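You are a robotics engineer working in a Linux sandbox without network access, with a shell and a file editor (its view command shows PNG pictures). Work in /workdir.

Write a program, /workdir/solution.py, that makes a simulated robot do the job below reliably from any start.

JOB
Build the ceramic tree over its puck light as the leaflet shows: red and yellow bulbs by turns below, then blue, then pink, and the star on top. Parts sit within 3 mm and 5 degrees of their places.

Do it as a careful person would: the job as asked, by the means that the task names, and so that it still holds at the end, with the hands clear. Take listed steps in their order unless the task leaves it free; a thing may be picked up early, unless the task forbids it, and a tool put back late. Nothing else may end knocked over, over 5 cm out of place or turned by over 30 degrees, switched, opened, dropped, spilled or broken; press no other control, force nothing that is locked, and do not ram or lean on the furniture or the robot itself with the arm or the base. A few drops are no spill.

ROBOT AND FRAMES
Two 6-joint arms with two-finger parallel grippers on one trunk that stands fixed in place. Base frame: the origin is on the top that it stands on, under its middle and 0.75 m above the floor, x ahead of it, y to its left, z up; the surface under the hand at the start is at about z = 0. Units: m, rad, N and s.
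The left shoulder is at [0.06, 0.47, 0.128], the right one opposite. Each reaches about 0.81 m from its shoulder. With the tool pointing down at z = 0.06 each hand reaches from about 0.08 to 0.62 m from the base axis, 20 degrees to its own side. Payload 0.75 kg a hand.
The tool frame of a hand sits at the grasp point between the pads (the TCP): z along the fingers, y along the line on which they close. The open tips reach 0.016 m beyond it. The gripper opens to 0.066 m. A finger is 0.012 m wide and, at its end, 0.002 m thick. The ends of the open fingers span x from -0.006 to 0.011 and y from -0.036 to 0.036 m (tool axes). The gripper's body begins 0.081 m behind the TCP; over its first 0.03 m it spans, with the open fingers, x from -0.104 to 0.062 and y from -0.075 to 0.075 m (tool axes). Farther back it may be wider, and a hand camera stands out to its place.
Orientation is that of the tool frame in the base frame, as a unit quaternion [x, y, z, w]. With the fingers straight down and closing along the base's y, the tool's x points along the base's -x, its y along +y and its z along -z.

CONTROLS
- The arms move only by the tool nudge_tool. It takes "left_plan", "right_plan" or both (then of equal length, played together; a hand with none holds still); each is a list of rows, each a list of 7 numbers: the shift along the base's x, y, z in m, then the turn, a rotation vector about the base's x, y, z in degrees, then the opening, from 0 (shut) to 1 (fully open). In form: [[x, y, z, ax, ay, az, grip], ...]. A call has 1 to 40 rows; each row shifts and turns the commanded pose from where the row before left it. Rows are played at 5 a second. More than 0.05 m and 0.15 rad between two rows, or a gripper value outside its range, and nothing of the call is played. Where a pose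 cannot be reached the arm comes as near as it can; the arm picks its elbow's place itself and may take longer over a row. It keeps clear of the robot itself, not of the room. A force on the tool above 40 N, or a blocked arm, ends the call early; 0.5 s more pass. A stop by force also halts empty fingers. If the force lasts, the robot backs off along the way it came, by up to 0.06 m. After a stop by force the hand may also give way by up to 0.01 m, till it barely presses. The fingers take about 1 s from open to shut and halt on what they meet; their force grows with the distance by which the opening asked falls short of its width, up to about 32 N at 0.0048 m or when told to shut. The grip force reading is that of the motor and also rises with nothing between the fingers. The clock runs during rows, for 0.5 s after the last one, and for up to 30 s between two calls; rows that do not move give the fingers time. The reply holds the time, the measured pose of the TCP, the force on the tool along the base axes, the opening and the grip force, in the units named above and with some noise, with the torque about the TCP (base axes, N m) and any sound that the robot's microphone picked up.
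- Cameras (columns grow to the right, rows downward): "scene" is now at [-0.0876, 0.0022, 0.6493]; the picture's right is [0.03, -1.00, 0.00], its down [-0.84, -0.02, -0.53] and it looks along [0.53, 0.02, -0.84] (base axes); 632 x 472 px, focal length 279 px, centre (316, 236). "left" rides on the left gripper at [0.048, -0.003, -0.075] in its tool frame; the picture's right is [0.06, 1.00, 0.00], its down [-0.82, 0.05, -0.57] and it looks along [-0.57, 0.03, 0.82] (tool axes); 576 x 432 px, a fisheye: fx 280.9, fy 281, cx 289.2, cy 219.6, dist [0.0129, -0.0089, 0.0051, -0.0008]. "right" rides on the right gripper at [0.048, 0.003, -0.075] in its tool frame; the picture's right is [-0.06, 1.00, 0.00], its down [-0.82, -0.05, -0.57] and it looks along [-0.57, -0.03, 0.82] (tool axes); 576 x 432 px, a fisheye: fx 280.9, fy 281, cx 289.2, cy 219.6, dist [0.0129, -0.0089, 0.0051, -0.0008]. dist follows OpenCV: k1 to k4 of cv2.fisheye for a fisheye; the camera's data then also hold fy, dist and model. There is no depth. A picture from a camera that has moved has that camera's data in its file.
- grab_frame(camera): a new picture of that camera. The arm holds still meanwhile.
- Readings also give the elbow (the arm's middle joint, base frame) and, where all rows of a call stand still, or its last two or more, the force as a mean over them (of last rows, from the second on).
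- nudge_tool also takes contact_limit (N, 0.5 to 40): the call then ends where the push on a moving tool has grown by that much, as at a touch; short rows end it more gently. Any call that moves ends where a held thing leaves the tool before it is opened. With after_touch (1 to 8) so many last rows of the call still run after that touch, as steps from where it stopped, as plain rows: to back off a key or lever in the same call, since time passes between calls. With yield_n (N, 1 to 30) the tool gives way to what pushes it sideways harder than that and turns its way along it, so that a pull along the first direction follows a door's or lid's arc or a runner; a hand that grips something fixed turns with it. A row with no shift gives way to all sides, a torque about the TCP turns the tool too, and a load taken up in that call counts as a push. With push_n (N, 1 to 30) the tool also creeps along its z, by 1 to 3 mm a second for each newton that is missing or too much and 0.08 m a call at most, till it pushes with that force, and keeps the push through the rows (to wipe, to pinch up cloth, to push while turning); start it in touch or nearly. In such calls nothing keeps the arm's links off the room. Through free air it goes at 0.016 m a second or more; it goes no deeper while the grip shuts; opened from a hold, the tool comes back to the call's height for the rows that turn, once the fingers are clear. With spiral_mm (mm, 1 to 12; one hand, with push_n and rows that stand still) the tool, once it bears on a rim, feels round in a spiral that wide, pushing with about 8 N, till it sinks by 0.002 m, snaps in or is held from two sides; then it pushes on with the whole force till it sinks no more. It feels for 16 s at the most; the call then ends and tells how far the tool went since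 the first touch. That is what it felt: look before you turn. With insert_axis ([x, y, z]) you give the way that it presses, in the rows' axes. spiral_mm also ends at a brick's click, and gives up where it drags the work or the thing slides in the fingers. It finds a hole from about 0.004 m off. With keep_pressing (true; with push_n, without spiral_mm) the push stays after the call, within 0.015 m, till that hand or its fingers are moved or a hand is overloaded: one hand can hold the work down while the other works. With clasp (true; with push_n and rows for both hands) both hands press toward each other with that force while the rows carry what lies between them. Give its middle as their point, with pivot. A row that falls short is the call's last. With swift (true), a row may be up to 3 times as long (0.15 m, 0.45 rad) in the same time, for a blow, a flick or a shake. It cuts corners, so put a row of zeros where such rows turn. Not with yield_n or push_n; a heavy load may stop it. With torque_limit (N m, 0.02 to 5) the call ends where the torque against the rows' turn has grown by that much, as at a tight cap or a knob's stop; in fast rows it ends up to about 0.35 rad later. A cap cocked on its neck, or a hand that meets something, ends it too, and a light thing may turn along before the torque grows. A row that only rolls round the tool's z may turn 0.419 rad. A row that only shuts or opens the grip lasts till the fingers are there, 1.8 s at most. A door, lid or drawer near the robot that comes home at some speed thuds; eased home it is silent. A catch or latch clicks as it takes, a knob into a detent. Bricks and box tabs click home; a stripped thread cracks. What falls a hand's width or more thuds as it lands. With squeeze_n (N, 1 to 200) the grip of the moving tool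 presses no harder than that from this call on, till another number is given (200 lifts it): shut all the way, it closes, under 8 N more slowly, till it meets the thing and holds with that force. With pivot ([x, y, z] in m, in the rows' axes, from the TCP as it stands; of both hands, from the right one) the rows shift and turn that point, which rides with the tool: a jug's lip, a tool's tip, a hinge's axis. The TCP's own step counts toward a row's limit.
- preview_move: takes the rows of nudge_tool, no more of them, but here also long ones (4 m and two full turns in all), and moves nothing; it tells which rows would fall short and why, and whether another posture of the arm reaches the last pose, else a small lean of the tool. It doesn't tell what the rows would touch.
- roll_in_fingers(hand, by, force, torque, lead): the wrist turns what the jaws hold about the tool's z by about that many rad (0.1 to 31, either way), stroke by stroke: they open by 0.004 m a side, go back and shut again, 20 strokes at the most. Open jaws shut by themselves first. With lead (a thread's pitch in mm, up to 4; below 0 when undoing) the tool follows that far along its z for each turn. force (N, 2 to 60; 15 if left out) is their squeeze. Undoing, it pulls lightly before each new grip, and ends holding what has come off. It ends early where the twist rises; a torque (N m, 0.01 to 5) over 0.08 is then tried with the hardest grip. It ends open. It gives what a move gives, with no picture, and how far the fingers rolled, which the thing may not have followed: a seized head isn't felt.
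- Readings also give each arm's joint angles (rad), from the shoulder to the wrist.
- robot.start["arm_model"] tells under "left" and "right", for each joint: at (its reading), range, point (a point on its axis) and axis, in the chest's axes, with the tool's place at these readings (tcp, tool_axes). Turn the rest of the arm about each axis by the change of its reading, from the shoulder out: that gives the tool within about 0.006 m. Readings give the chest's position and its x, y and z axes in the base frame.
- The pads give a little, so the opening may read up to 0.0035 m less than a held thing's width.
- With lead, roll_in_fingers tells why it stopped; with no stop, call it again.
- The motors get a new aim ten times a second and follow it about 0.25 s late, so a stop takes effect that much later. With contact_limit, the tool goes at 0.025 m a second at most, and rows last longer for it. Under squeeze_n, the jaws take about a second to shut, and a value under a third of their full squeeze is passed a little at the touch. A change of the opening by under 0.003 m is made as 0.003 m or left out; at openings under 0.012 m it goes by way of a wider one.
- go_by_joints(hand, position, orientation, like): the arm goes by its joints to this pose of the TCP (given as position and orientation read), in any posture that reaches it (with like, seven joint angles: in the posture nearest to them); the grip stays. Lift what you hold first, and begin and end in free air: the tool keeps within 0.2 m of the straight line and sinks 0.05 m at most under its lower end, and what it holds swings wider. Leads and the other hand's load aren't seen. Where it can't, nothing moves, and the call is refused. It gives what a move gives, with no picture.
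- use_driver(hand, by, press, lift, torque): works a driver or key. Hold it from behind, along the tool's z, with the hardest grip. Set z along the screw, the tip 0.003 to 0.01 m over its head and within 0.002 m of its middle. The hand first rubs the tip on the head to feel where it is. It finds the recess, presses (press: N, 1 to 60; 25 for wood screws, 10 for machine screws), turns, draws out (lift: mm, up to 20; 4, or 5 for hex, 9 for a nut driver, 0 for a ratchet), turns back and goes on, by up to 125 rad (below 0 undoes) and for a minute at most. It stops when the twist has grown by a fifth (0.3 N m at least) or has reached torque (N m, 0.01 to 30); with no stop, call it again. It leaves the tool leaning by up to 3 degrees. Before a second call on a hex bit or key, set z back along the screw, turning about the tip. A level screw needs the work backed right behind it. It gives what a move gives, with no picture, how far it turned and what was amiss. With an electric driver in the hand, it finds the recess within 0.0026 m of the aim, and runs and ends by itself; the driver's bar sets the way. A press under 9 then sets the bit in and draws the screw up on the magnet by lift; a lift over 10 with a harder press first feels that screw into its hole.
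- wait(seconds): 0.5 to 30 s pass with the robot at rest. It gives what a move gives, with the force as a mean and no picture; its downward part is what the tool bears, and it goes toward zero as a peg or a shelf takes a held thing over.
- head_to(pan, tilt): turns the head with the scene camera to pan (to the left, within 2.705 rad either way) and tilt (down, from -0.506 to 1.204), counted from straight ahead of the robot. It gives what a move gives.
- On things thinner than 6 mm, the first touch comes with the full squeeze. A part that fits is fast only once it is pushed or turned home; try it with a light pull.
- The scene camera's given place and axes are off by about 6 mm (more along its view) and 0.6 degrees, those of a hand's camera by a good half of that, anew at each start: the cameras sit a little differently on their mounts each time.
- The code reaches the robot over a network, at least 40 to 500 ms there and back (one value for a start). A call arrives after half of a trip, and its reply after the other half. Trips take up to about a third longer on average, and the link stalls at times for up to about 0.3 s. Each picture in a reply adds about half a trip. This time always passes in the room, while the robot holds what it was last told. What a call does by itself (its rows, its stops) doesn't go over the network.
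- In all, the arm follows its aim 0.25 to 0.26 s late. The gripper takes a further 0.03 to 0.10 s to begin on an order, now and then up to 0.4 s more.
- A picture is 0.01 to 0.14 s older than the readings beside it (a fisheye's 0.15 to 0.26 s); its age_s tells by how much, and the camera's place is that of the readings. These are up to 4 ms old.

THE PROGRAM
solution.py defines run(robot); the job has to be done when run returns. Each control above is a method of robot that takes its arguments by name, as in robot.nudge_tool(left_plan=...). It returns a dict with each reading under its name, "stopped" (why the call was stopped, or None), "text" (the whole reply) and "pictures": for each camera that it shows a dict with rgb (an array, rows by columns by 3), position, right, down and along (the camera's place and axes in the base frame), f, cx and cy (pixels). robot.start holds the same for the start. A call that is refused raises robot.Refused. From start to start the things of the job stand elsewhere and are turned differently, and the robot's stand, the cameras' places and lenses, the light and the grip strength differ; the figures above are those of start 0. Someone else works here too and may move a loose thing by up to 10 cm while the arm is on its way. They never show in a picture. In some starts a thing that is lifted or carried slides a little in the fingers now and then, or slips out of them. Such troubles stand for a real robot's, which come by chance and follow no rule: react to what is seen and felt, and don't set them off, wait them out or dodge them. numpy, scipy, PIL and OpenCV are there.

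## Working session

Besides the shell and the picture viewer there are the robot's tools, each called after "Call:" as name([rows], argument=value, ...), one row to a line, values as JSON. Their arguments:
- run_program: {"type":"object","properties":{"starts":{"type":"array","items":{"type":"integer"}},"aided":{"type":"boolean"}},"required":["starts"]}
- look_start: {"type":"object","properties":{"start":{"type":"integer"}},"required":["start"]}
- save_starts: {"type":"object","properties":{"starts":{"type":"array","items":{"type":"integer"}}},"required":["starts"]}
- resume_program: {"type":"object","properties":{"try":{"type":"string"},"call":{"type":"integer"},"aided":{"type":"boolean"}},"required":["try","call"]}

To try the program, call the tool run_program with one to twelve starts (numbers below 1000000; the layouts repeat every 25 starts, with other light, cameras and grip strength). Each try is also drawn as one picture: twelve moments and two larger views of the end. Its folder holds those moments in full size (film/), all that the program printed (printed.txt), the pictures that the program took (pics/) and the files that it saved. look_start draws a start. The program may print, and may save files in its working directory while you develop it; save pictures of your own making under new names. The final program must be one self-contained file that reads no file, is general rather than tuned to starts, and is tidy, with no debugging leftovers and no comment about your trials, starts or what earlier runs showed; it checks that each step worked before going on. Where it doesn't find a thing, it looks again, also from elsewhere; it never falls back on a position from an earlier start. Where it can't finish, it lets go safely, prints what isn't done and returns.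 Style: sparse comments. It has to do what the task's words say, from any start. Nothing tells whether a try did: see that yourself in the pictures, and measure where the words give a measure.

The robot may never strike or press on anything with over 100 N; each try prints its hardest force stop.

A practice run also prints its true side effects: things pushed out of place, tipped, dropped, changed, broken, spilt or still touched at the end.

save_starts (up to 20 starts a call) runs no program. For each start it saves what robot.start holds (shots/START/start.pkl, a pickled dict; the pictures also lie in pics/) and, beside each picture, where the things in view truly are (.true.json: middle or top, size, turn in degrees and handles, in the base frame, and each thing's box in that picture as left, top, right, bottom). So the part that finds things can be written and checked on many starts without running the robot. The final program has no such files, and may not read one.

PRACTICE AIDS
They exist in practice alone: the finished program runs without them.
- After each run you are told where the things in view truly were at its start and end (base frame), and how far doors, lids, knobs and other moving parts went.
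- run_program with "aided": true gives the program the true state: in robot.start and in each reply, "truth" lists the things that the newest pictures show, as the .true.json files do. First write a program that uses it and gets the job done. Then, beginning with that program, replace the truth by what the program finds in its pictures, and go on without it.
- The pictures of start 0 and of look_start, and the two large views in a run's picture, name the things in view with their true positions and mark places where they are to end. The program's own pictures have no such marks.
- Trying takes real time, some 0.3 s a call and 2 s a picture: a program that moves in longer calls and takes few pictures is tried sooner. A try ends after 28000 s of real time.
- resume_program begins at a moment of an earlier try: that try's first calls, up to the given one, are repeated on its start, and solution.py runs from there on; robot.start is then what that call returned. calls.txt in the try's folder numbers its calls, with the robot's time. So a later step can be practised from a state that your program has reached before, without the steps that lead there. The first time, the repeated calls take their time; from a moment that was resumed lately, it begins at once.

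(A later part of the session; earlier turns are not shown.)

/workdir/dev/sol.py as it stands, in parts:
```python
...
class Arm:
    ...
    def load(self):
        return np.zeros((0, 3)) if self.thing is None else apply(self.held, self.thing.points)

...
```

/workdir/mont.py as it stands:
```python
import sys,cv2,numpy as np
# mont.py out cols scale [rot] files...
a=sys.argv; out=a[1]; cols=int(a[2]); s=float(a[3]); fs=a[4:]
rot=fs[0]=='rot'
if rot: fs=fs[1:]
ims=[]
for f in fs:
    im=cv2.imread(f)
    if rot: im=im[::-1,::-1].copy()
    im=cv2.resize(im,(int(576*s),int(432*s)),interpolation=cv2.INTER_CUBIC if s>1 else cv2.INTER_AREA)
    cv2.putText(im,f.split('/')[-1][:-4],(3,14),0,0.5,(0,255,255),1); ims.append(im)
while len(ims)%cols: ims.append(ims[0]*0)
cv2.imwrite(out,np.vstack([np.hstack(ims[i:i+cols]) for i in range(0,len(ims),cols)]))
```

View /workdir/v/a.png

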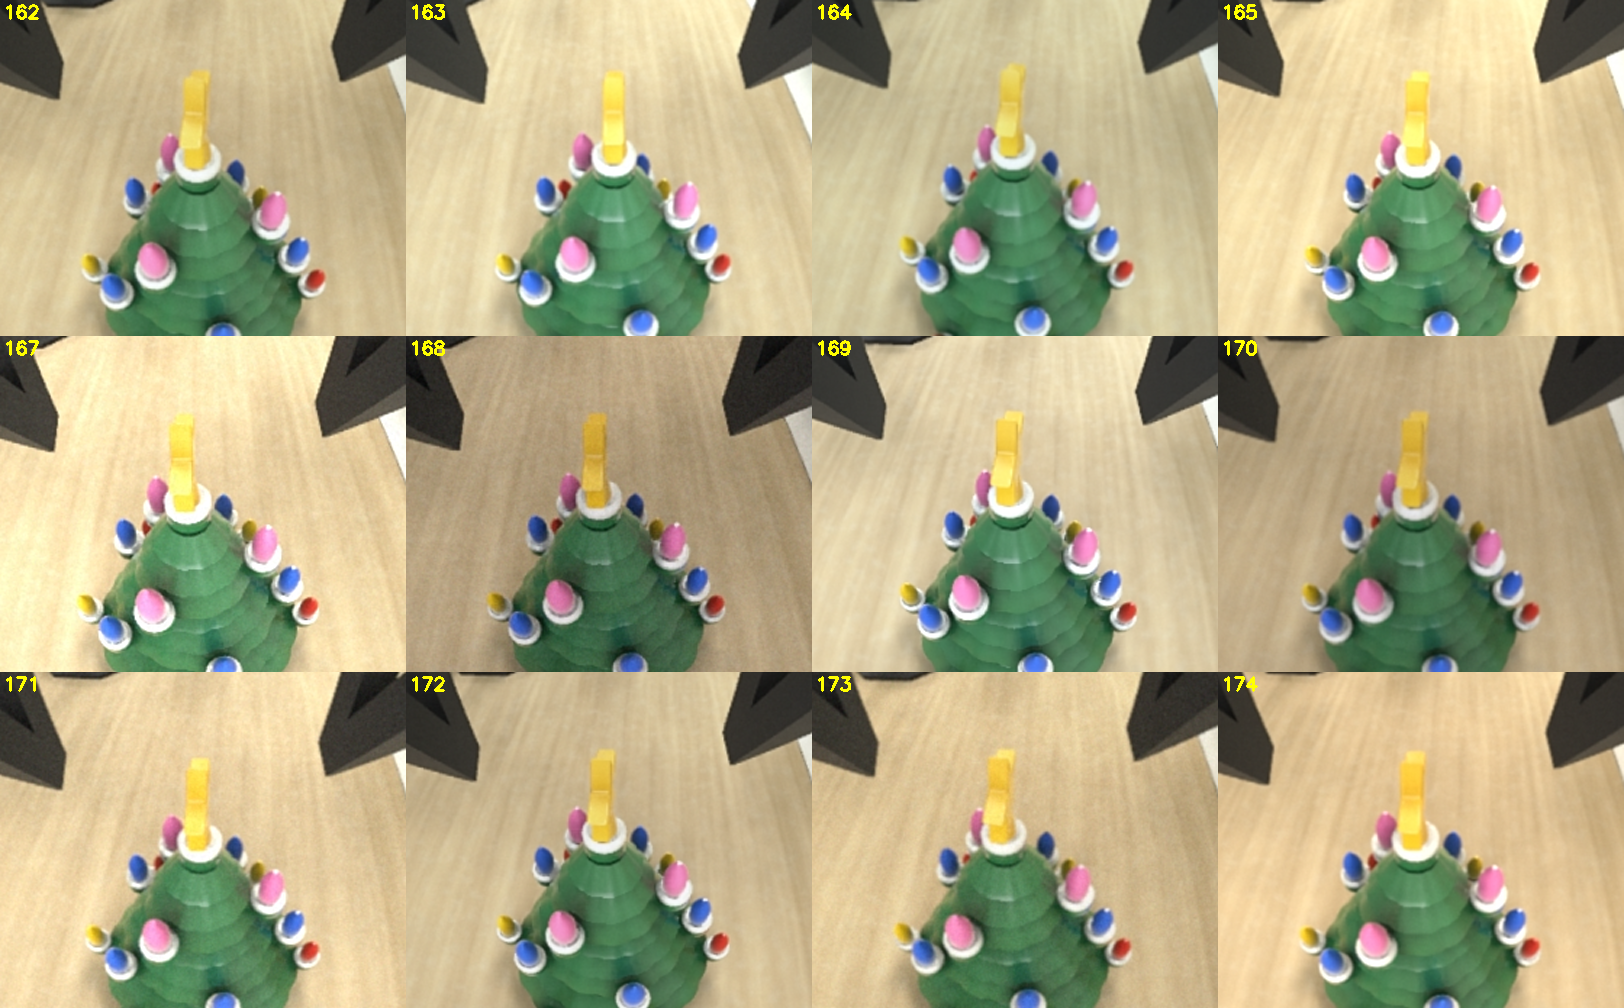

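```bash
cd /workdir; ls runs/040_start173/pics | grep png | tr '\n' ' '; echo; ls runs/039_start153/pics | grep png | tr '\n' ' '; echo; ls runs/040_start168/pics | grep png | head -50| tr '\n' ' '; python3 - <<'EOF'
import json,glob
for d in ('040_start173',):
    for p in sorted(glob.glob('/workdir/runs/%s/pics/*.json'%d))[15:70]:
        j=json.load(open(p)); 
        import numpy as np
        e=np.array(j['position']);a=np.array(j['along'])
        print(p.split('/')[-1], np.round(e*1000), np.round((e+a*(-e[2]/a[2]))*1000)[:2])
EOF
```

```text
000_left.png 000_right.png 000_scene.png 004_scene.png 006_left.png 009_left.png 012_left.png 017_left.png 022_left.png 024_left.png 028_right.png 031_right.png 034_right.png 036_right.png 039_right.png 041_right.png 044_right.png 046_right.png 049_right.png 054_right.png 059_right.png 066_left.png 095_left.png 096_scene.png 116_left.png 125_left.png 128_left.png 130_left.png 131_scene.png 139_left.png 143_left.png 156_left.png 160_right.png 162_right.png 164_right.png 167_right.png 168_scene.png 178_right.png 187_right.png 191_right.png 192_scene.png 201_right.png 209_right.png 212_right.png 213_scene.png 222_right.png 234_right.png 238_right.png 239_scene.png 248_right.png 256_right.png 259_right.png 260_scene.png 268_right.png 279_right.png 281_right.png 284_right.png 287_right.png 288_scene.png 296_right.png 304_right.png 306_right.png 308_right.png 311_left.png 314_left.png 315_scene.png 322_left.png 324_left.png 331_left.png 334_right.png 336_right.png 338_right.png 389_right.png 390_scene.png 420_right.png 422_right.png 423_scene.png 435_right.png 445_right.png 450_right.png 451_scene.png 460_right.png 470_right.png 478_right.png 487_right.png 490_right.png 491_scene.png 499_right.png 507_right.png 510_right.png 511_scene.png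 519_right.png 527_right.png 529_right.png 530_scene.png 538_right.png 547_right.png 549_right.png 551_right.png 554_right.png 556_right.png 557_scene.png 563_right.png 566_right.png 573_right.png 575_right.png 578_right.png 581_right.png 584_right.png 595_right.png 603_right.png 606_right.png 615_right.png 625_right.png 628_right.png 636_right.png 644_right.png 646_right.png 648_right.png 650_right.png 659_right.png 668_right.png 670_right.png 672_right.png 
000_left.png 000_right.png 000_scene.png 004_scene.png 006_left.png 009_left.png 012_left.png 017_left.png 022_left.png 026_left.png 031_right.png 034_right.png 037_right.png 039_right.png 042_right.png 044_right.png 047_right.png 049_right.png 052_right.png 058_right.png 062_right.png 065_right.png 067_right.png 071_right.png 074_right.png 076_right.png 082_right.png 087_right.png 088_scene.png 107_right.png 112_right.png 120_right.png 121_scene.png 141_right.png 149_right.png 153_left.png 155_left.png 156_scene.png 164_left.png 167_left.png 181_left.png 185_right.png 187_right.png 189_right.png 201_right.png 202_scene.png 229_right.png 231_right.png 232_scene.png 241_right.png 249_right.png 253_right.png 254_scene.png 265_right.png 275_right.png 278_right.png 279_scene.png 287_right.png 297_right.png 299_right.png 300_scene.png 308_right.png 317_right.png 319_right.png 320_scene.png 328_right.png 337_right.png 339_right.png 340_scene.png 348_right.png 357_right.png 359_right.png 361_right.png 364_left.png 366_left.png 367_scene.png 374_left.png 376_left.png 386_left.png 389_right.png 391_right.png 393_right.png 400_right.png 401_scene.png 418_right.png 425_right.png 428_right.png 429_scene.png 438_right.png 447_right.png 450_right.png 451_scene.png 459_right.png 467_right.png 470_right.png 471_scene.png 479_right.png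 489_right.png 492_right.png 493_scene.png 501_right.png 508_right.png 510_right.png 512_right.png 514_right.png 517_right.png 518_scene.png 525_right.png 528_right.png 531_right.png 539_right.png 541_right.png 545_right.png 548_right.png 550_right.png 559_right.png 570_right.png 572_right.png 581_right.png 591_right.png 593_right.png 601_right.png 608_right.png 610_right.png 613_right.png 615_right.png 623_right.png 632_right.png 634_right.png 636_right.png 
000_left.png 000_right.png 000_scene.png 004_scene.png 006_left.png 009_left.png 012_left.png 017_left.png 022_left.png 025_left.png 031_right.png 037_right.png 043_right.png 048_right.png 053_right.png 055_right.png 058_right.png 060_right.png 063_right.png 065_right.png 068_right.png 070_right.png 073_right.png 075_right.png 076_scene.png 086_right.png 098_right.png 102_left.png 104_left.png 105_scene.png 113_left.png 116_left.png 127_left.png 131_right.png 134_right.png 137_right.png 139_right.png 140_scene.png 152_right.png 166_right.png 168_right.png 169_scene.png 179_right.png 188_right.png 190_right.png 191_scene.png 202_right.png 213_right.png 215_right.png 216_scene.png 041_right.json [ 350. -126.  174.] [239.  99.]
044_right.json [ 227. -304.  212.] [ 342. -206.]
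046_right.json [ 267. -354.  211.] [ 207. -218.]
049_right.json [ 226. -221.  208.] [ 344. -304.]
054_right.json [ 151. -424.  181.] [ 273. -377.]
059_right.json [ 190. -101.  180.] [240.  13.]
066_left.json [104. 119. 178.] [126.   2.]
095_left.json [115. 138. 136.] [122.   7.]
096_scene.json [-93.  -4. 644.] [247. -23.]
116_left.json [294.  10. 177.] [ 354. -152.]
125_left.json [293.   8. 169.] [ 347. -141.]
128_left.json [284. 317. 238.] [425. 235.]
130_left.json [265. 331. 179.] [413. 243.]
131_scene.json [-93.  -4. 644.] [247. -23.]
139_left.json [264. 331. 178.] [411. 243.]
143_left.json [282.   5. 222.] [ 396. -176.]
156_left.json [281.   7. 220.] [ 393. -172.]
160_right.json [ 273. -110.  265.] [423. 110.]
162_right.json [ 352. -108.  263.] [198. 107.]
164_right.json [244. -34. 259.] [ 495. -100.]
167_right.json [ 165. -102.  130.] [275. -31.]
168_scene.json [-93.  -4. 644.] [247. -23.]
178_right.json [333. -48. 163.] [495. -59.]
187_right.json [331. -48. 167.] [496. -58.]
191_right.json [ 317. -254.  130.] [ 446. -262.]
192_scene.json [-93.  -4. 644.] [247. -23.]
201_right.json [313. -28. 163.] [415.  99.]
209_right.json [313. -30. 169.] [421. 103.]
212_right.json [ 236. -281.  147.] [ 302. -202.]
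213_scene.json [-93.  -4. 644.] [247. -23.]
222_right.json [249.  55. 173.] [313. -50.]
234_right.json [247.  58. 176.] [314. -54.]
238_right.json [ 451. -261.   66.] [ -93. -218.]
239_scene.json [-93.  -4. 644.] [247. -23.]
248_right.json [ 401. -151.  182.] [ 378. -144.]
256_right.json [ 374. -130.  190.] [ 354. -127.]
259_right.json [ 145. -324.  140.] [ 208. -249.]
260_scene.json [-93.  -4. 644.] [247. -23.]
268_right.json [ 244. -153.  174.] [322. -61.]
279_right.json [ 244. -157.  180.] [328. -57.]
281_right.json [ 339. -282.  139.] [ 421. -230.]
284_right.json [ 346. -274.  178.] [ 454. -213.]
287_right.json [ 220. -368.  146.] [ 321. -376.]
288_scene.json [-93.  -4. 644.] [247. -23.]
296_right.json [190. -48. 174.] [312. -58.]
304_right.json [185. -49. 179.] [315. -60.]
306_right.json [ 326. -155.  253.] [287. 206.]
308_right.json [214. -82. 253.] [562.  19.]
311_left.json [393. 139. 223.] [504.  38.]
314_left.json [368. 158. 158.] [530.  21.]
315_scene.json [-93.  -4. 644.] [247. -23.]
322_left.json [367. 159. 160.] [535.  18.]
324_left.json [277.  15. 252.] [ 464. -284.]
331_left.json [276.  17. 254.] [ 463. -277.]
334_right.json [ 275. -107.  302.] [446. 140.]
```

```bash
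cd /workdir; P=runs/040_start173/pics; Q=runs/039_start153/pics; R=runs/040_start168/pics; python3 mont.py v/a.png 3 0.9 rot $P/191_right.png $P/238_right.png $P/281_right.png $P/284_right.png $Q/087_right.png $Q/107_right.png $Q/120_right.png $Q/141_right.png $Q/149_right.png; sed -n 86,150p runs/039_start153/calls.txt | awk '{printf "%s:%s:%s ", $1,$2,substr($4,1,4)}'
```

```text
86:125.3:nudg 87:125.6:prev 88:128.3:nudg 89:128.5:grab 90:128.9:prev 91:129.2:prev 92:129.4:prev 93:132.3:nudg 94:132.5:grab 95:134.0:nudg 96:135.2:nudg 97:135.6:prev 98:135.8:prev 99:136.0:prev 100:137.6:nudg 101:137.8:grab 102:138.1:grab 103:138.5:prev 104:138.7:prev 105:140.3:nudg 106:140.5:prev 107:142.2:nudg 108:142.5:prev 109:143.8:nudg 110:145.8:nudg 111:146.0:prev 112:147.6:nudg 113:147.8:prev 114:149.3:nudg 115:149.6:prev 116:149.9:prev 117:150.2:prev 118:150.4:prev 119:154.1:nudg 120:154.4:grab 121:156.6:nudg 122:157.9:nudg 123:160.6:nudg 124:161.7:nudg 125:163.0:nudg 126:165.5:nudg 127:165.7:grab 128:169.8:nudg 129:173.4:nudg 130:173.6:grab 131:175.5:nudg 132:175.8:grab 133:176.2:grab 134:177.9:nudg 135:179.6:nudg 136:180.9:nudg 137:182.4:nudg 138:184.0:nudg 139:185.8:nudg 140:186.0:grab 141:190.2:nudg 142:191.4:wait 143:191.6:grab 144:193.9:nudg 145:195.2:nudg 146:196.6:nudg 147:198.1:nudg 148:199.5:nudg 149:202.1:nudg 150:203.2:nudg 
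```

View /workdir/v/a.png

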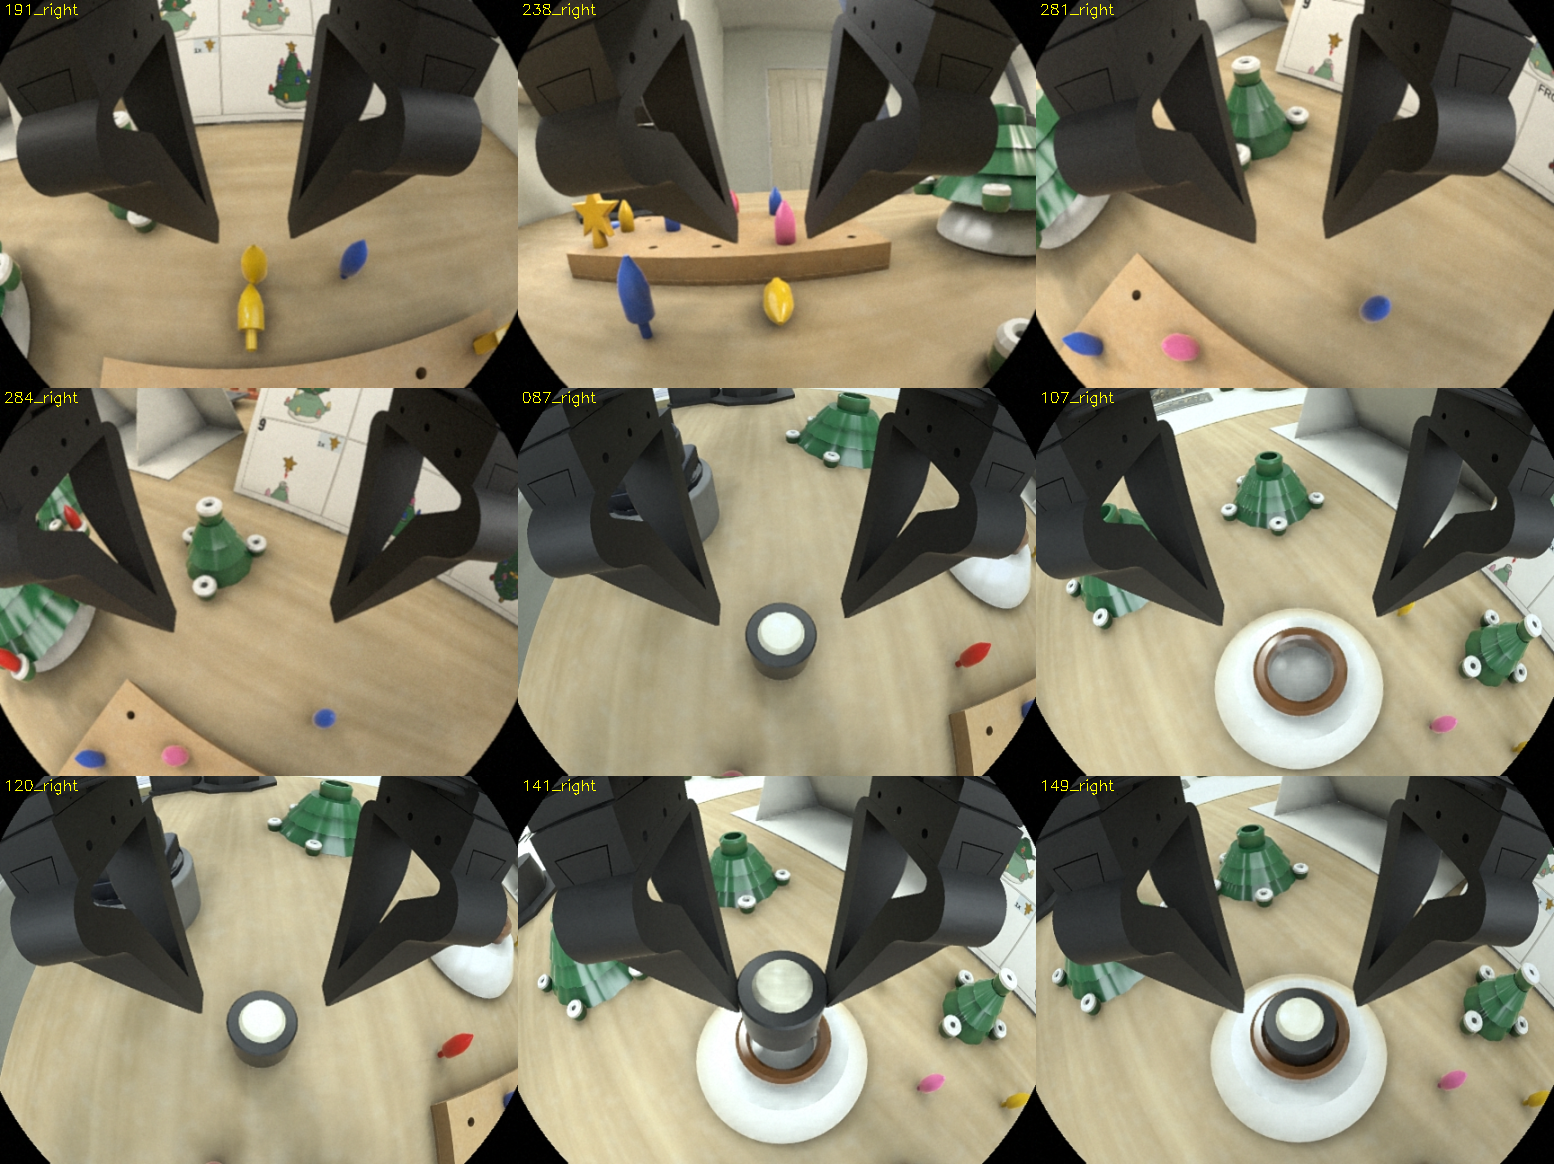

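```bash
cd /workdir; ls runs/040_start168/pics | grep "left.png" | tr '\n' ' '; Q=runs/039_start153/pics; R=runs/040_start168/pics; L=$(ls $R/*left.png | tail -9 | head -6); python3 mont.py v/a.png 4 0.65 rot $Q/517_right.png $Q/525_right.png $Q/528_right.png $Q/531_right.png $Q/539_right.png $Q/541_right.png $L; cmp solution.py runs/040_start162/solution.py && cmp solution.py runs/039_start150/solution.py && echo same; grep -h Trouble runs/039_*/printed.txt runs/040_*/printed.txt | cut -c1-70
```

```text
000_left.png 006_left.png 009_left.png 012_left.png 017_left.png 022_left.png 025_left.png 102_left.png 104_left.png 113_left.png 116_left.png 127_left.png 278_left.png 280_left.png 288_left.png 293_left.png 295_left.png 303_left.png 306_left.png 315_left.png same
Trouble: the puck light is not where it was.
Trouble: the right arm was stopped: stopped in row 4 (right hand): the
Trouble: the right arm was stopped: stopped in row 3 (right hand): the
Trouble: the medium tier has been moved.
Trouble: the medium tier has been moved.
Trouble: the left arm was stopped: stopped in row 4 (left hand): the h
Trouble: the large tier has been moved.
Trouble: the yellow bulb is not where it was.
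```

View /workdir/v/a.png

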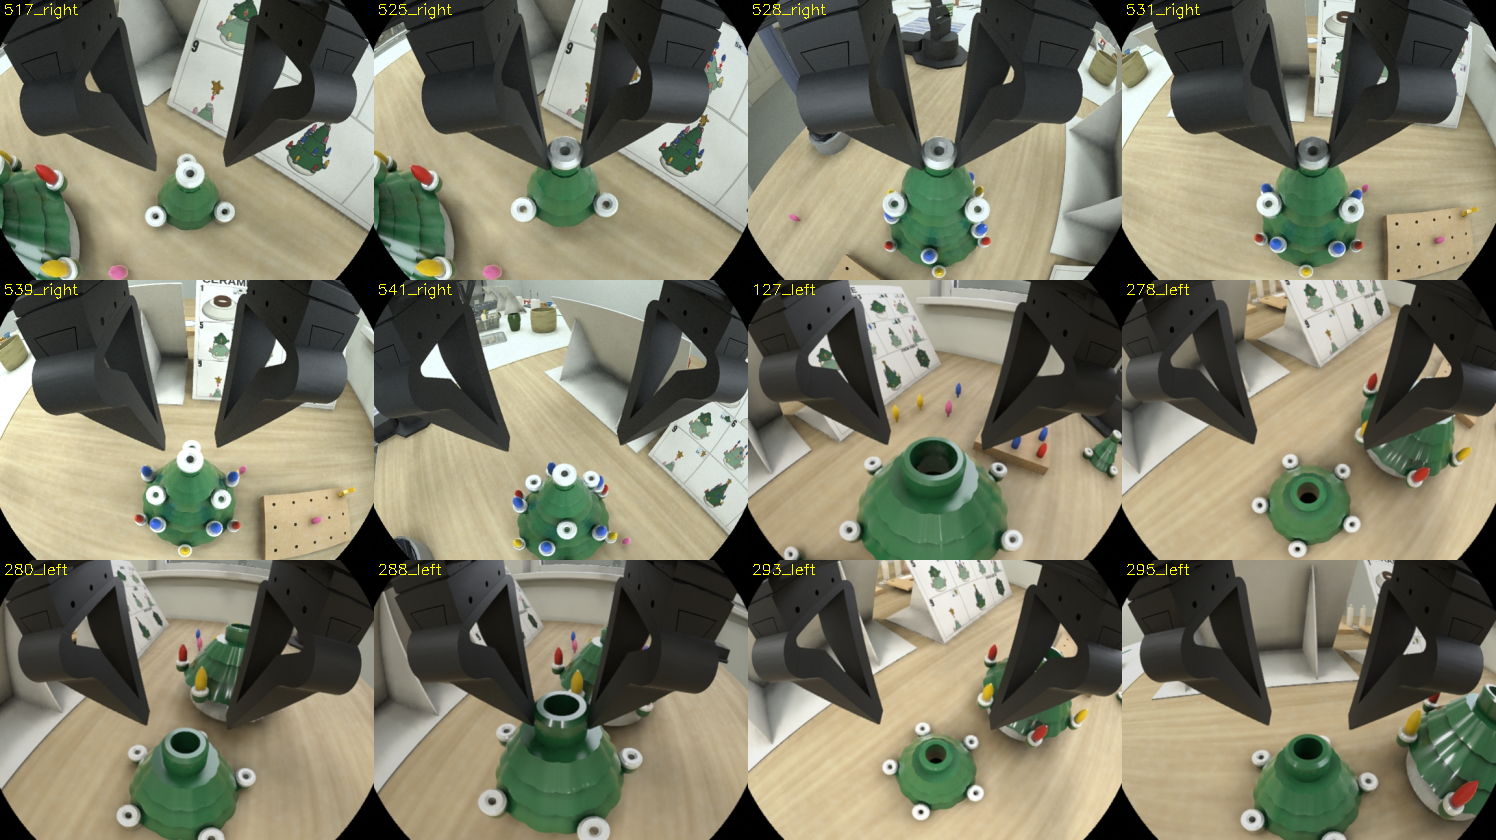

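```bash
cd /workdir; Q=runs/039_start153/pics; python3 mont.py v/a.png 4 0.65 rot $Q/076_right.png $Q/082_right.png $Q/087_right.png $Q/112_right.png $Q/201_right.png $Q/229_right.png $Q/231_right.png $Q/241_right.png $Q/400_right.png $Q/418_right.png $Q/425_right.png $Q/428_right.png; sed -n 66,103p runs/039_start153/calls.txt | awk '{printf "%s:%s:%s ", $1,$2,substr($4,1,4)}'
```

```text
66:109.9:grab 67:110.3:prev 68:110.6:prev 69:110.8:prev 70:112.1:nudg 71:112.3:grab 72:112.7:grab 73:113.1:prev 74:113.3:prev 75:114.9:nudg 76:115.1:prev 77:116.8:nudg 78:117.0:prev 79:118.4:nudg 80:120.3:nudg 81:120.5:prev 82:122.2:nudg 83:123.0:nudg 84:124.0:nudg 85:124.2:prev 86:125.3:nudg 87:125.6:prev 88:128.3:nudg 89:128.5:grab 90:128.9:prev 91:129.2:prev 92:129.4:prev 93:132.3:nudg 94:132.5:grab 95:134.0:nudg 96:135.2:nudg 97:135.6:prev 98:135.8:prev 99:136.0:prev 100:137.6:nudg 101:137.8:grab 102:138.1:grab 103:138.5:prev 
```

View /workdir/v/a.png

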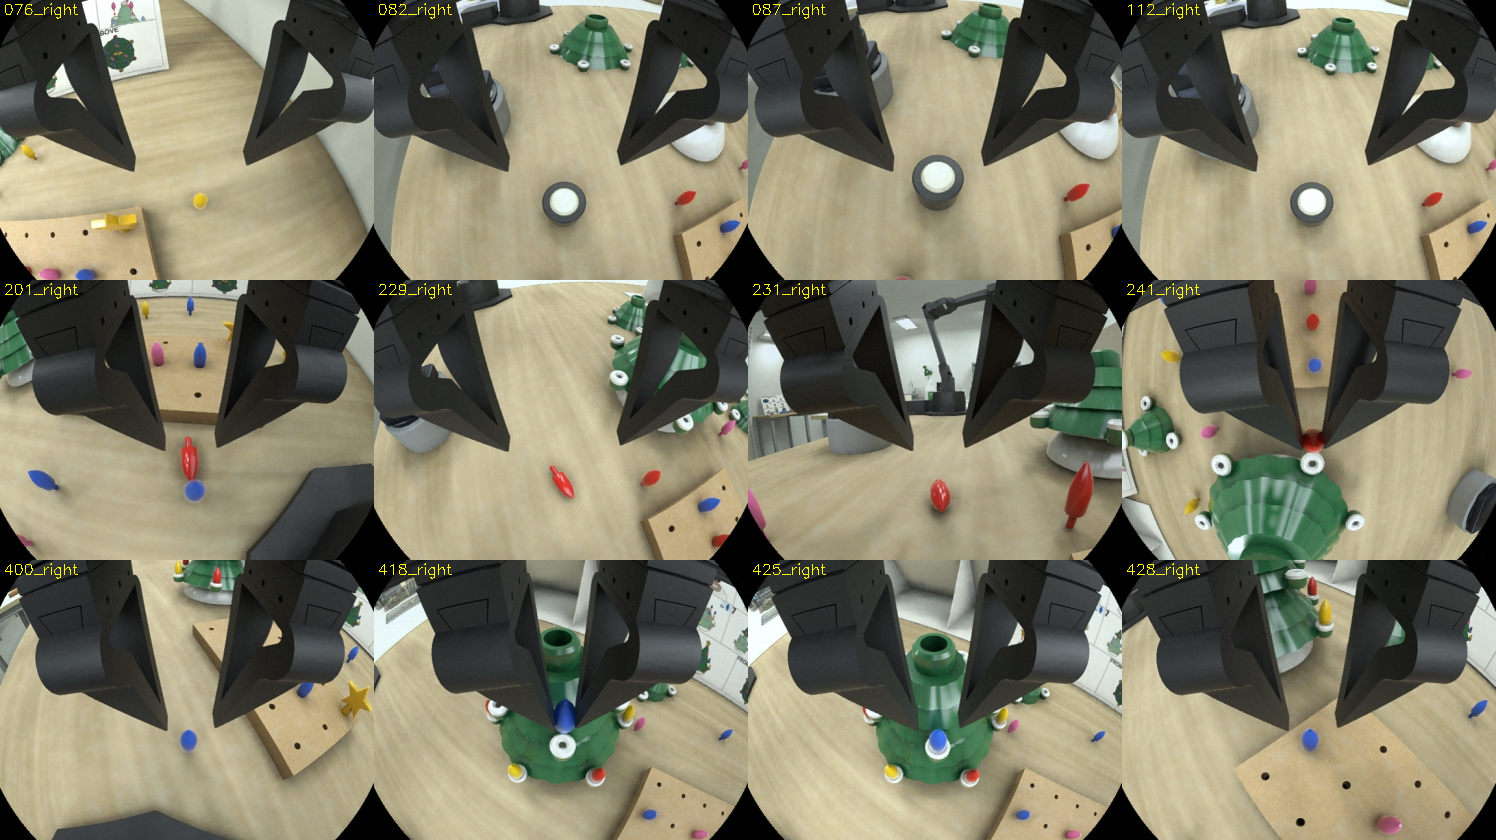

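```bash
cd /workdir; awk '$4!="preview_move"{printf "%s:%s:%s(%.1f) ", $1,$2,substr($4,1,4),$2-t; if($4=="grab_frame") printf "\n"} {t=$2}' runs/039_start153/calls.txt | awk 'NF>3' | cut -c1-420 | sed -n 3,60p
```

```text
95:134.0:nudg(1.5) 96:135.2:nudg(1.2) 100:137.6:nudg(1.6) 101:137.8:grab(0.2) 
105:140.3:nudg(1.6) 107:142.2:nudg(1.7) 109:143.8:nudg(1.3) 110:145.8:nudg(2.0) 112:147.6:nudg(1.6) 114:149.3:nudg(1.5) 119:154.1:nudg(3.7) 120:154.4:grab(0.3) 
121:156.6:nudg(2.2) 122:157.9:nudg(1.3) 123:160.6:nudg(2.7) 124:161.7:nudg(1.1) 125:163.0:nudg(1.3) 126:165.5:nudg(2.5) 127:165.7:grab(0.2) 
134:177.9:nudg(1.7) 135:179.6:nudg(1.7) 136:180.9:nudg(1.3) 137:182.4:nudg(1.5) 138:184.0:nudg(1.6) 139:185.8:nudg(1.8) 140:186.0:grab(0.2) 
144:193.9:nudg(2.3) 145:195.2:nudg(1.3) 146:196.6:nudg(1.4) 147:198.1:nudg(1.5) 148:199.5:nudg(1.4) 149:202.1:nudg(2.6) 150:203.2:nudg(1.1) 151:204.5:nudg(1.3) 152:206.8:nudg(2.3) 153:208.1:wait(1.3) 154:209.2:wait(1.1) 155:209.5:grab(0.3) 
177:240.3:nudg(1.5) 179:241.8:nudg(1.3) 181:243.7:nudg(1.7) 183:245.3:nudg(1.3) 184:247.7:nudg(2.4) 186:249.4:nudg(1.5) 188:251.2:nudg(1.6) 193:257.1:nudg(4.8) 194:259.8:nudg(2.7) 195:261.1:nudg(1.3) 196:263.5:nudg(2.4) 197:265.4:nudg(1.9) 198:267.6:nudg(2.2) 199:267.8:grab(0.2) 
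203:274.7:nudg(1.8) 204:276.4:nudg(1.7) 205:277.7:nudg(1.3) 206:279.8:nudg(2.1) 207:281.4:nudg(1.6) 208:282.9:nudg(1.5) 209:291.4:nudg(8.5) 210:291.6:grab(0.2) 
211:294.3:nudg(2.7) 212:295.7:nudg(1.4) 213:297.2:nudg(1.5) 214:298.8:nudg(1.6) 215:300.1:nudg(1.3) 216:301.4:nudg(1.3) 217:303.8:nudg(2.4) 218:303.9:grab(0.1) 
223:317.6:nudg(2.0) 224:319.3:nudg(1.7) 225:320.6:nudg(1.3) 226:322.6:nudg(2.0) 227:324.1:nudg(1.5) 228:325.8:nudg(1.7) 229:331.4:nudg(5.6) 230:332.6:wait(1.2) 231:334.0:wait(1.4) 232:334.3:grab(0.3) 
233:336.8:nudg(2.5) 234:338.3:nudg(1.5) 235:339.8:nudg(1.5) 236:341.4:nudg(1.6) 237:343.0:nudg(1.6) 238:344.3:nudg(1.3) 239:346.7:nudg(2.4) 240:347.9:wait(1.2) 241:349.1:wait(1.2) 242:349.3:grab(0.2) 
246:358.6:nudg(1.7) 247:360.4:nudg(1.8) 248:361.7:nudg(1.3) 249:364.0:nudg(2.3) 250:365.5:nudg(1.5) 251:367.3:nudg(1.8) 252:373.4:nudg(6.1) 253:373.6:grab(0.2) 
254:375.7:nudg(2.1) 255:377.0:nudg(1.3) 256:378.6:nudg(1.6) 257:380.1:nudg(1.5) 258:381.6:nudg(1.5) 259:383.4:nudg(1.8) 260:384.7:nudg(1.3) 261:387.0:nudg(2.3) 262:387.2:grab(0.2) 
266:394.5:nudg(1.7) 267:396.2:nudg(1.7) 268:397.6:nudg(1.4) 269:399.7:nudg(2.1) 270:401.3:nudg(1.6) 271:403.0:nudg(1.7) 272:408.7:nudg(5.7) 273:408.9:grab(0.2) 
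274:411.1:nudg(2.2) 275:412.4:nudg(1.3) 276:413.9:nudg(1.5) 277:415.4:nudg(1.5) 278:416.9:nudg(1.5) 279:418.3:nudg(1.4) 280:420.8:nudg(2.5) 281:421.0:grab(0.2) 
285:428.3:nudg(1.7) 286:430.1:nudg(1.8) 287:431.4:nudg(1.3) 288:433.5:nudg(2.1) 289:435.0:nudg(1.5) 290:436.6:nudg(1.6) 291:443.2:nudg(6.6) 292:443.4:grab(0.2) 
293:445.7:nudg(2.3) 294:447.0:nudg(1.3) 295:448.6:nudg(1.6) 296:449.9:nudg(1.3) 297:451.4:nudg(1.5) 298:452.8:nudg(1.4) 299:455.1:nudg(2.3) 300:455.3:grab(0.2) 
304:465.1:nudg(1.7) 305:466.8:nudg(1.7) 306:468.2:nudg(1.4) 307:470.6:nudg(2.4) 308:472.1:nudg(1.5) 309:473.6:nudg(1.5) 310:478.6:nudg(5.0) 311:478.9:grab(0.3) 
312:481.1:nudg(2.2) 313:482.5:nudg(1.4) 314:484.0:nudg(1.5) 315:485.5:nudg(1.5) 316:486.9:nudg(1.4) 317:488.2:nudg(1.3) 318:490.5:nudg(2.3) 319:490.7:grab(0.2) 
330:512.6:nudg(1.7) 331:514.3:nudg(1.7) 332:515.6:nudg(1.3) 333:517.0:nudg(1.4) 334:518.5:nudg(1.5) 335:520.1:nudg(1.6) 336:520.3:grab(0.2) 
339:528.2:nudg(2.1) 340:529.6:nudg(1.4) 341:531.0:nudg(1.4) 342:533.5:nudg(2.5) 343:535.6:nudg(2.1) 344:536.7:nudg(1.1) 345:538.1:nudg(1.4) 346:540.4:nudg(2.3) 347:540.6:grab(0.2) 
364:571.9:nudg(1.5) 366:573.9:nudg(1.8) 368:575.4:nudg(1.3) 369:577.3:nudg(1.9) 371:579.1:nudg(1.5) 373:580.8:nudg(1.5) 377:585.3:nudg(3.7) 378:585.5:grab(0.2) 
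379:587.9:nudg(2.4) 380:589.6:nudg(1.7) 381:591.1:nudg(1.5) 382:592.4:nudg(1.3) 383:593.8:nudg(1.4) 384:596.1:nudg(2.3) 385:596.3:grab(0.2) 
389:604.0:nudg(1.7) 390:605.7:nudg(1.7) 391:607.0:nudg(1.3) 392:609.0:nudg(2.0) 393:610.5:nudg(1.5) 394:612.3:nudg(1.8) 395:619.4:nudg(7.1) 396:620.6:wait(1.2) 397:620.8:grab(0.2) 
398:623.1:nudg(2.3) 399:624.4:nudg(1.3) 400:626.0:nudg(1.6) 401:627.5:nudg(1.5) 402:629.1:nudg(1.6) 403:630.4:nudg(1.3) 404:632.8:nudg(2.4) 405:634.0:wait(1.2) 406:634.1:grab(0.1) 
410:644.7:nudg(1.8) 411:646.4:nudg(1.7) 412:647.7:nudg(1.3) 413:649.7:nudg(2.0) 414:651.2:nudg(1.5) 415:652.8:nudg(1.6) 416:659.1:nudg(6.3) 417:659.3:grab(0.2) 
418:661.4:nudg(2.1) 419:663.4:nudg(2.0) 420:665.0:nudg(1.6) 421:666.5:nudg(1.5) 422:668.0:nudg(1.5) 423:669.4:nudg(1.4) 424:671.7:nudg(2.3) 425:671.9:grab(0.2) 
429:680.9:nudg(1.7) 430:682.7:nudg(1.8) 431:684.1:nudg(1.4) 432:686.2:nudg(2.1) 433:687.7:nudg(1.5) 434:689.8:nudg(2.1) 435:696.1:nudg(6.3) 436:696.3:grab(0.2) 
437:698.4:nudg(2.1) 438:699.9:nudg(1.5) 439:701.3:nudg(1.4) 440:702.8:nudg(1.5) 441:704.3:nudg(1.5) 442:705.7:nudg(1.4) 443:707.2:nudg(1.5) 444:708.5:nudg(1.3) 445:710.9:nudg(2.4) 446:711.0:grab(0.1) 
450:721.2:nudg(1.7) 451:723.0:nudg(1.8) 452:724.3:nudg(1.3) 453:726.5:nudg(2.2) 454:728.0:nudg(1.5) 455:729.8:nudg(1.8) 456:734.4:nudg(4.6) 457:734.6:grab(0.2) 
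458:737.0:nudg(2.4) 459:738.7:nudg(1.7) 460:740.2:nudg(1.5) 461:741.8:nudg(1.6) 462:743.2:nudg(1.4) 463:745.5:nudg(2.3) 464:745.7:grab(0.2) 
474:760.6:nudg(2.2) 475:761.9:nudg(1.3) 476:763.2:nudg(1.3) 477:764.9:nudg(1.7) 478:766.4:nudg(1.5) 479:768.1:nudg(1.7) 480:768.3:grab(0.2) 
487:784.0:nudg(2.2) 488:785.3:nudg(1.3) 489:788.0:nudg(2.7) 490:789.1:nudg(1.1) 491:790.5:nudg(1.4) 492:792.8:nudg(2.3) 493:794.1:wait(1.3) 494:794.3:grab(0.2) 
505:818.0:nudg(1.7) 506:819.7:nudg(1.7) 507:821.0:nudg(1.3) 508:823.0:nudg(2.0) 509:824.7:nudg(1.7) 510:826.2:nudg(1.5) 511:834.2:nudg(8.0) 512:835.5:wait(1.3) 513:835.7:grab(0.2) 
514:838.1:nudg(2.4) 515:839.5:nudg(1.4) 516:840.8:nudg(1.3) 517:842.3:nudg(1.5) 518:843.9:nudg(1.6) 519:845.2:nudg(1.3) 520:846.5:nudg(1.3) 521:848.9:nudg(2.4) 522:850.1:wait(1.2) 523:850.3:grab(0.2) 
526:862.4:nudg(1.6) 527:864.1:nudg(1.7) 528:865.5:nudg(1.4) 529:867.6:nudg(2.1) 530:869.1:nudg(1.5) 531:870.7:nudg(1.6) 532:877.3:nudg(6.6) 533:878.5:wait(1.2) 534:878.7:grab(0.2) 
535:881.2:nudg(2.5) 536:882.5:nudg(1.3) 537:883.9:nudg(1.4) 538:885.4:nudg(1.5) 539:886.7:nudg(1.3) 540:888.0:nudg(1.3) 541:890.4:nudg(2.4) 542:891.6:wait(1.2) 543:891.8:grab(0.2) 
546:903.5:nudg(1.8) 547:905.2:nudg(1.7) 548:906.6:nudg(1.4) 549:908.7:nudg(2.1) 550:910.2:nudg(1.5) 551:912.0:nudg(1.8) 552:920.2:nudg(8.2) 553:920.5:grab(0.3) 
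554:922.9:nudg(2.4) 555:924.2:nudg(1.3) 556:925.8:nudg(1.6) 557:927.5:nudg(1.7) 558:928.9:nudg(1.4) 559:931.2:nudg(2.3) 560:931.4:grab(0.2) 
567:945.0:nudg(1.7) 568:946.8:nudg(1.8) 569:948.1:nudg(1.3) 570:950.2:nudg(2.1) 571:951.8:nudg(1.6) 572:953.3:nudg(1.5) 573:959.4:nudg(6.1) 574:959.6:grab(0.2) 
575:961.8:nudg(2.2) 576:963.1:nudg(1.3) 577:964.7:nudg(1.6) 578:966.2:nudg(1.5) 579:967.5:nudg(1.3) 580:968.8:nudg(1.3) 581:971.1:nudg(2.3) 582:972.4:wait(1.3) 583:972.7:grab(0.3) 
```

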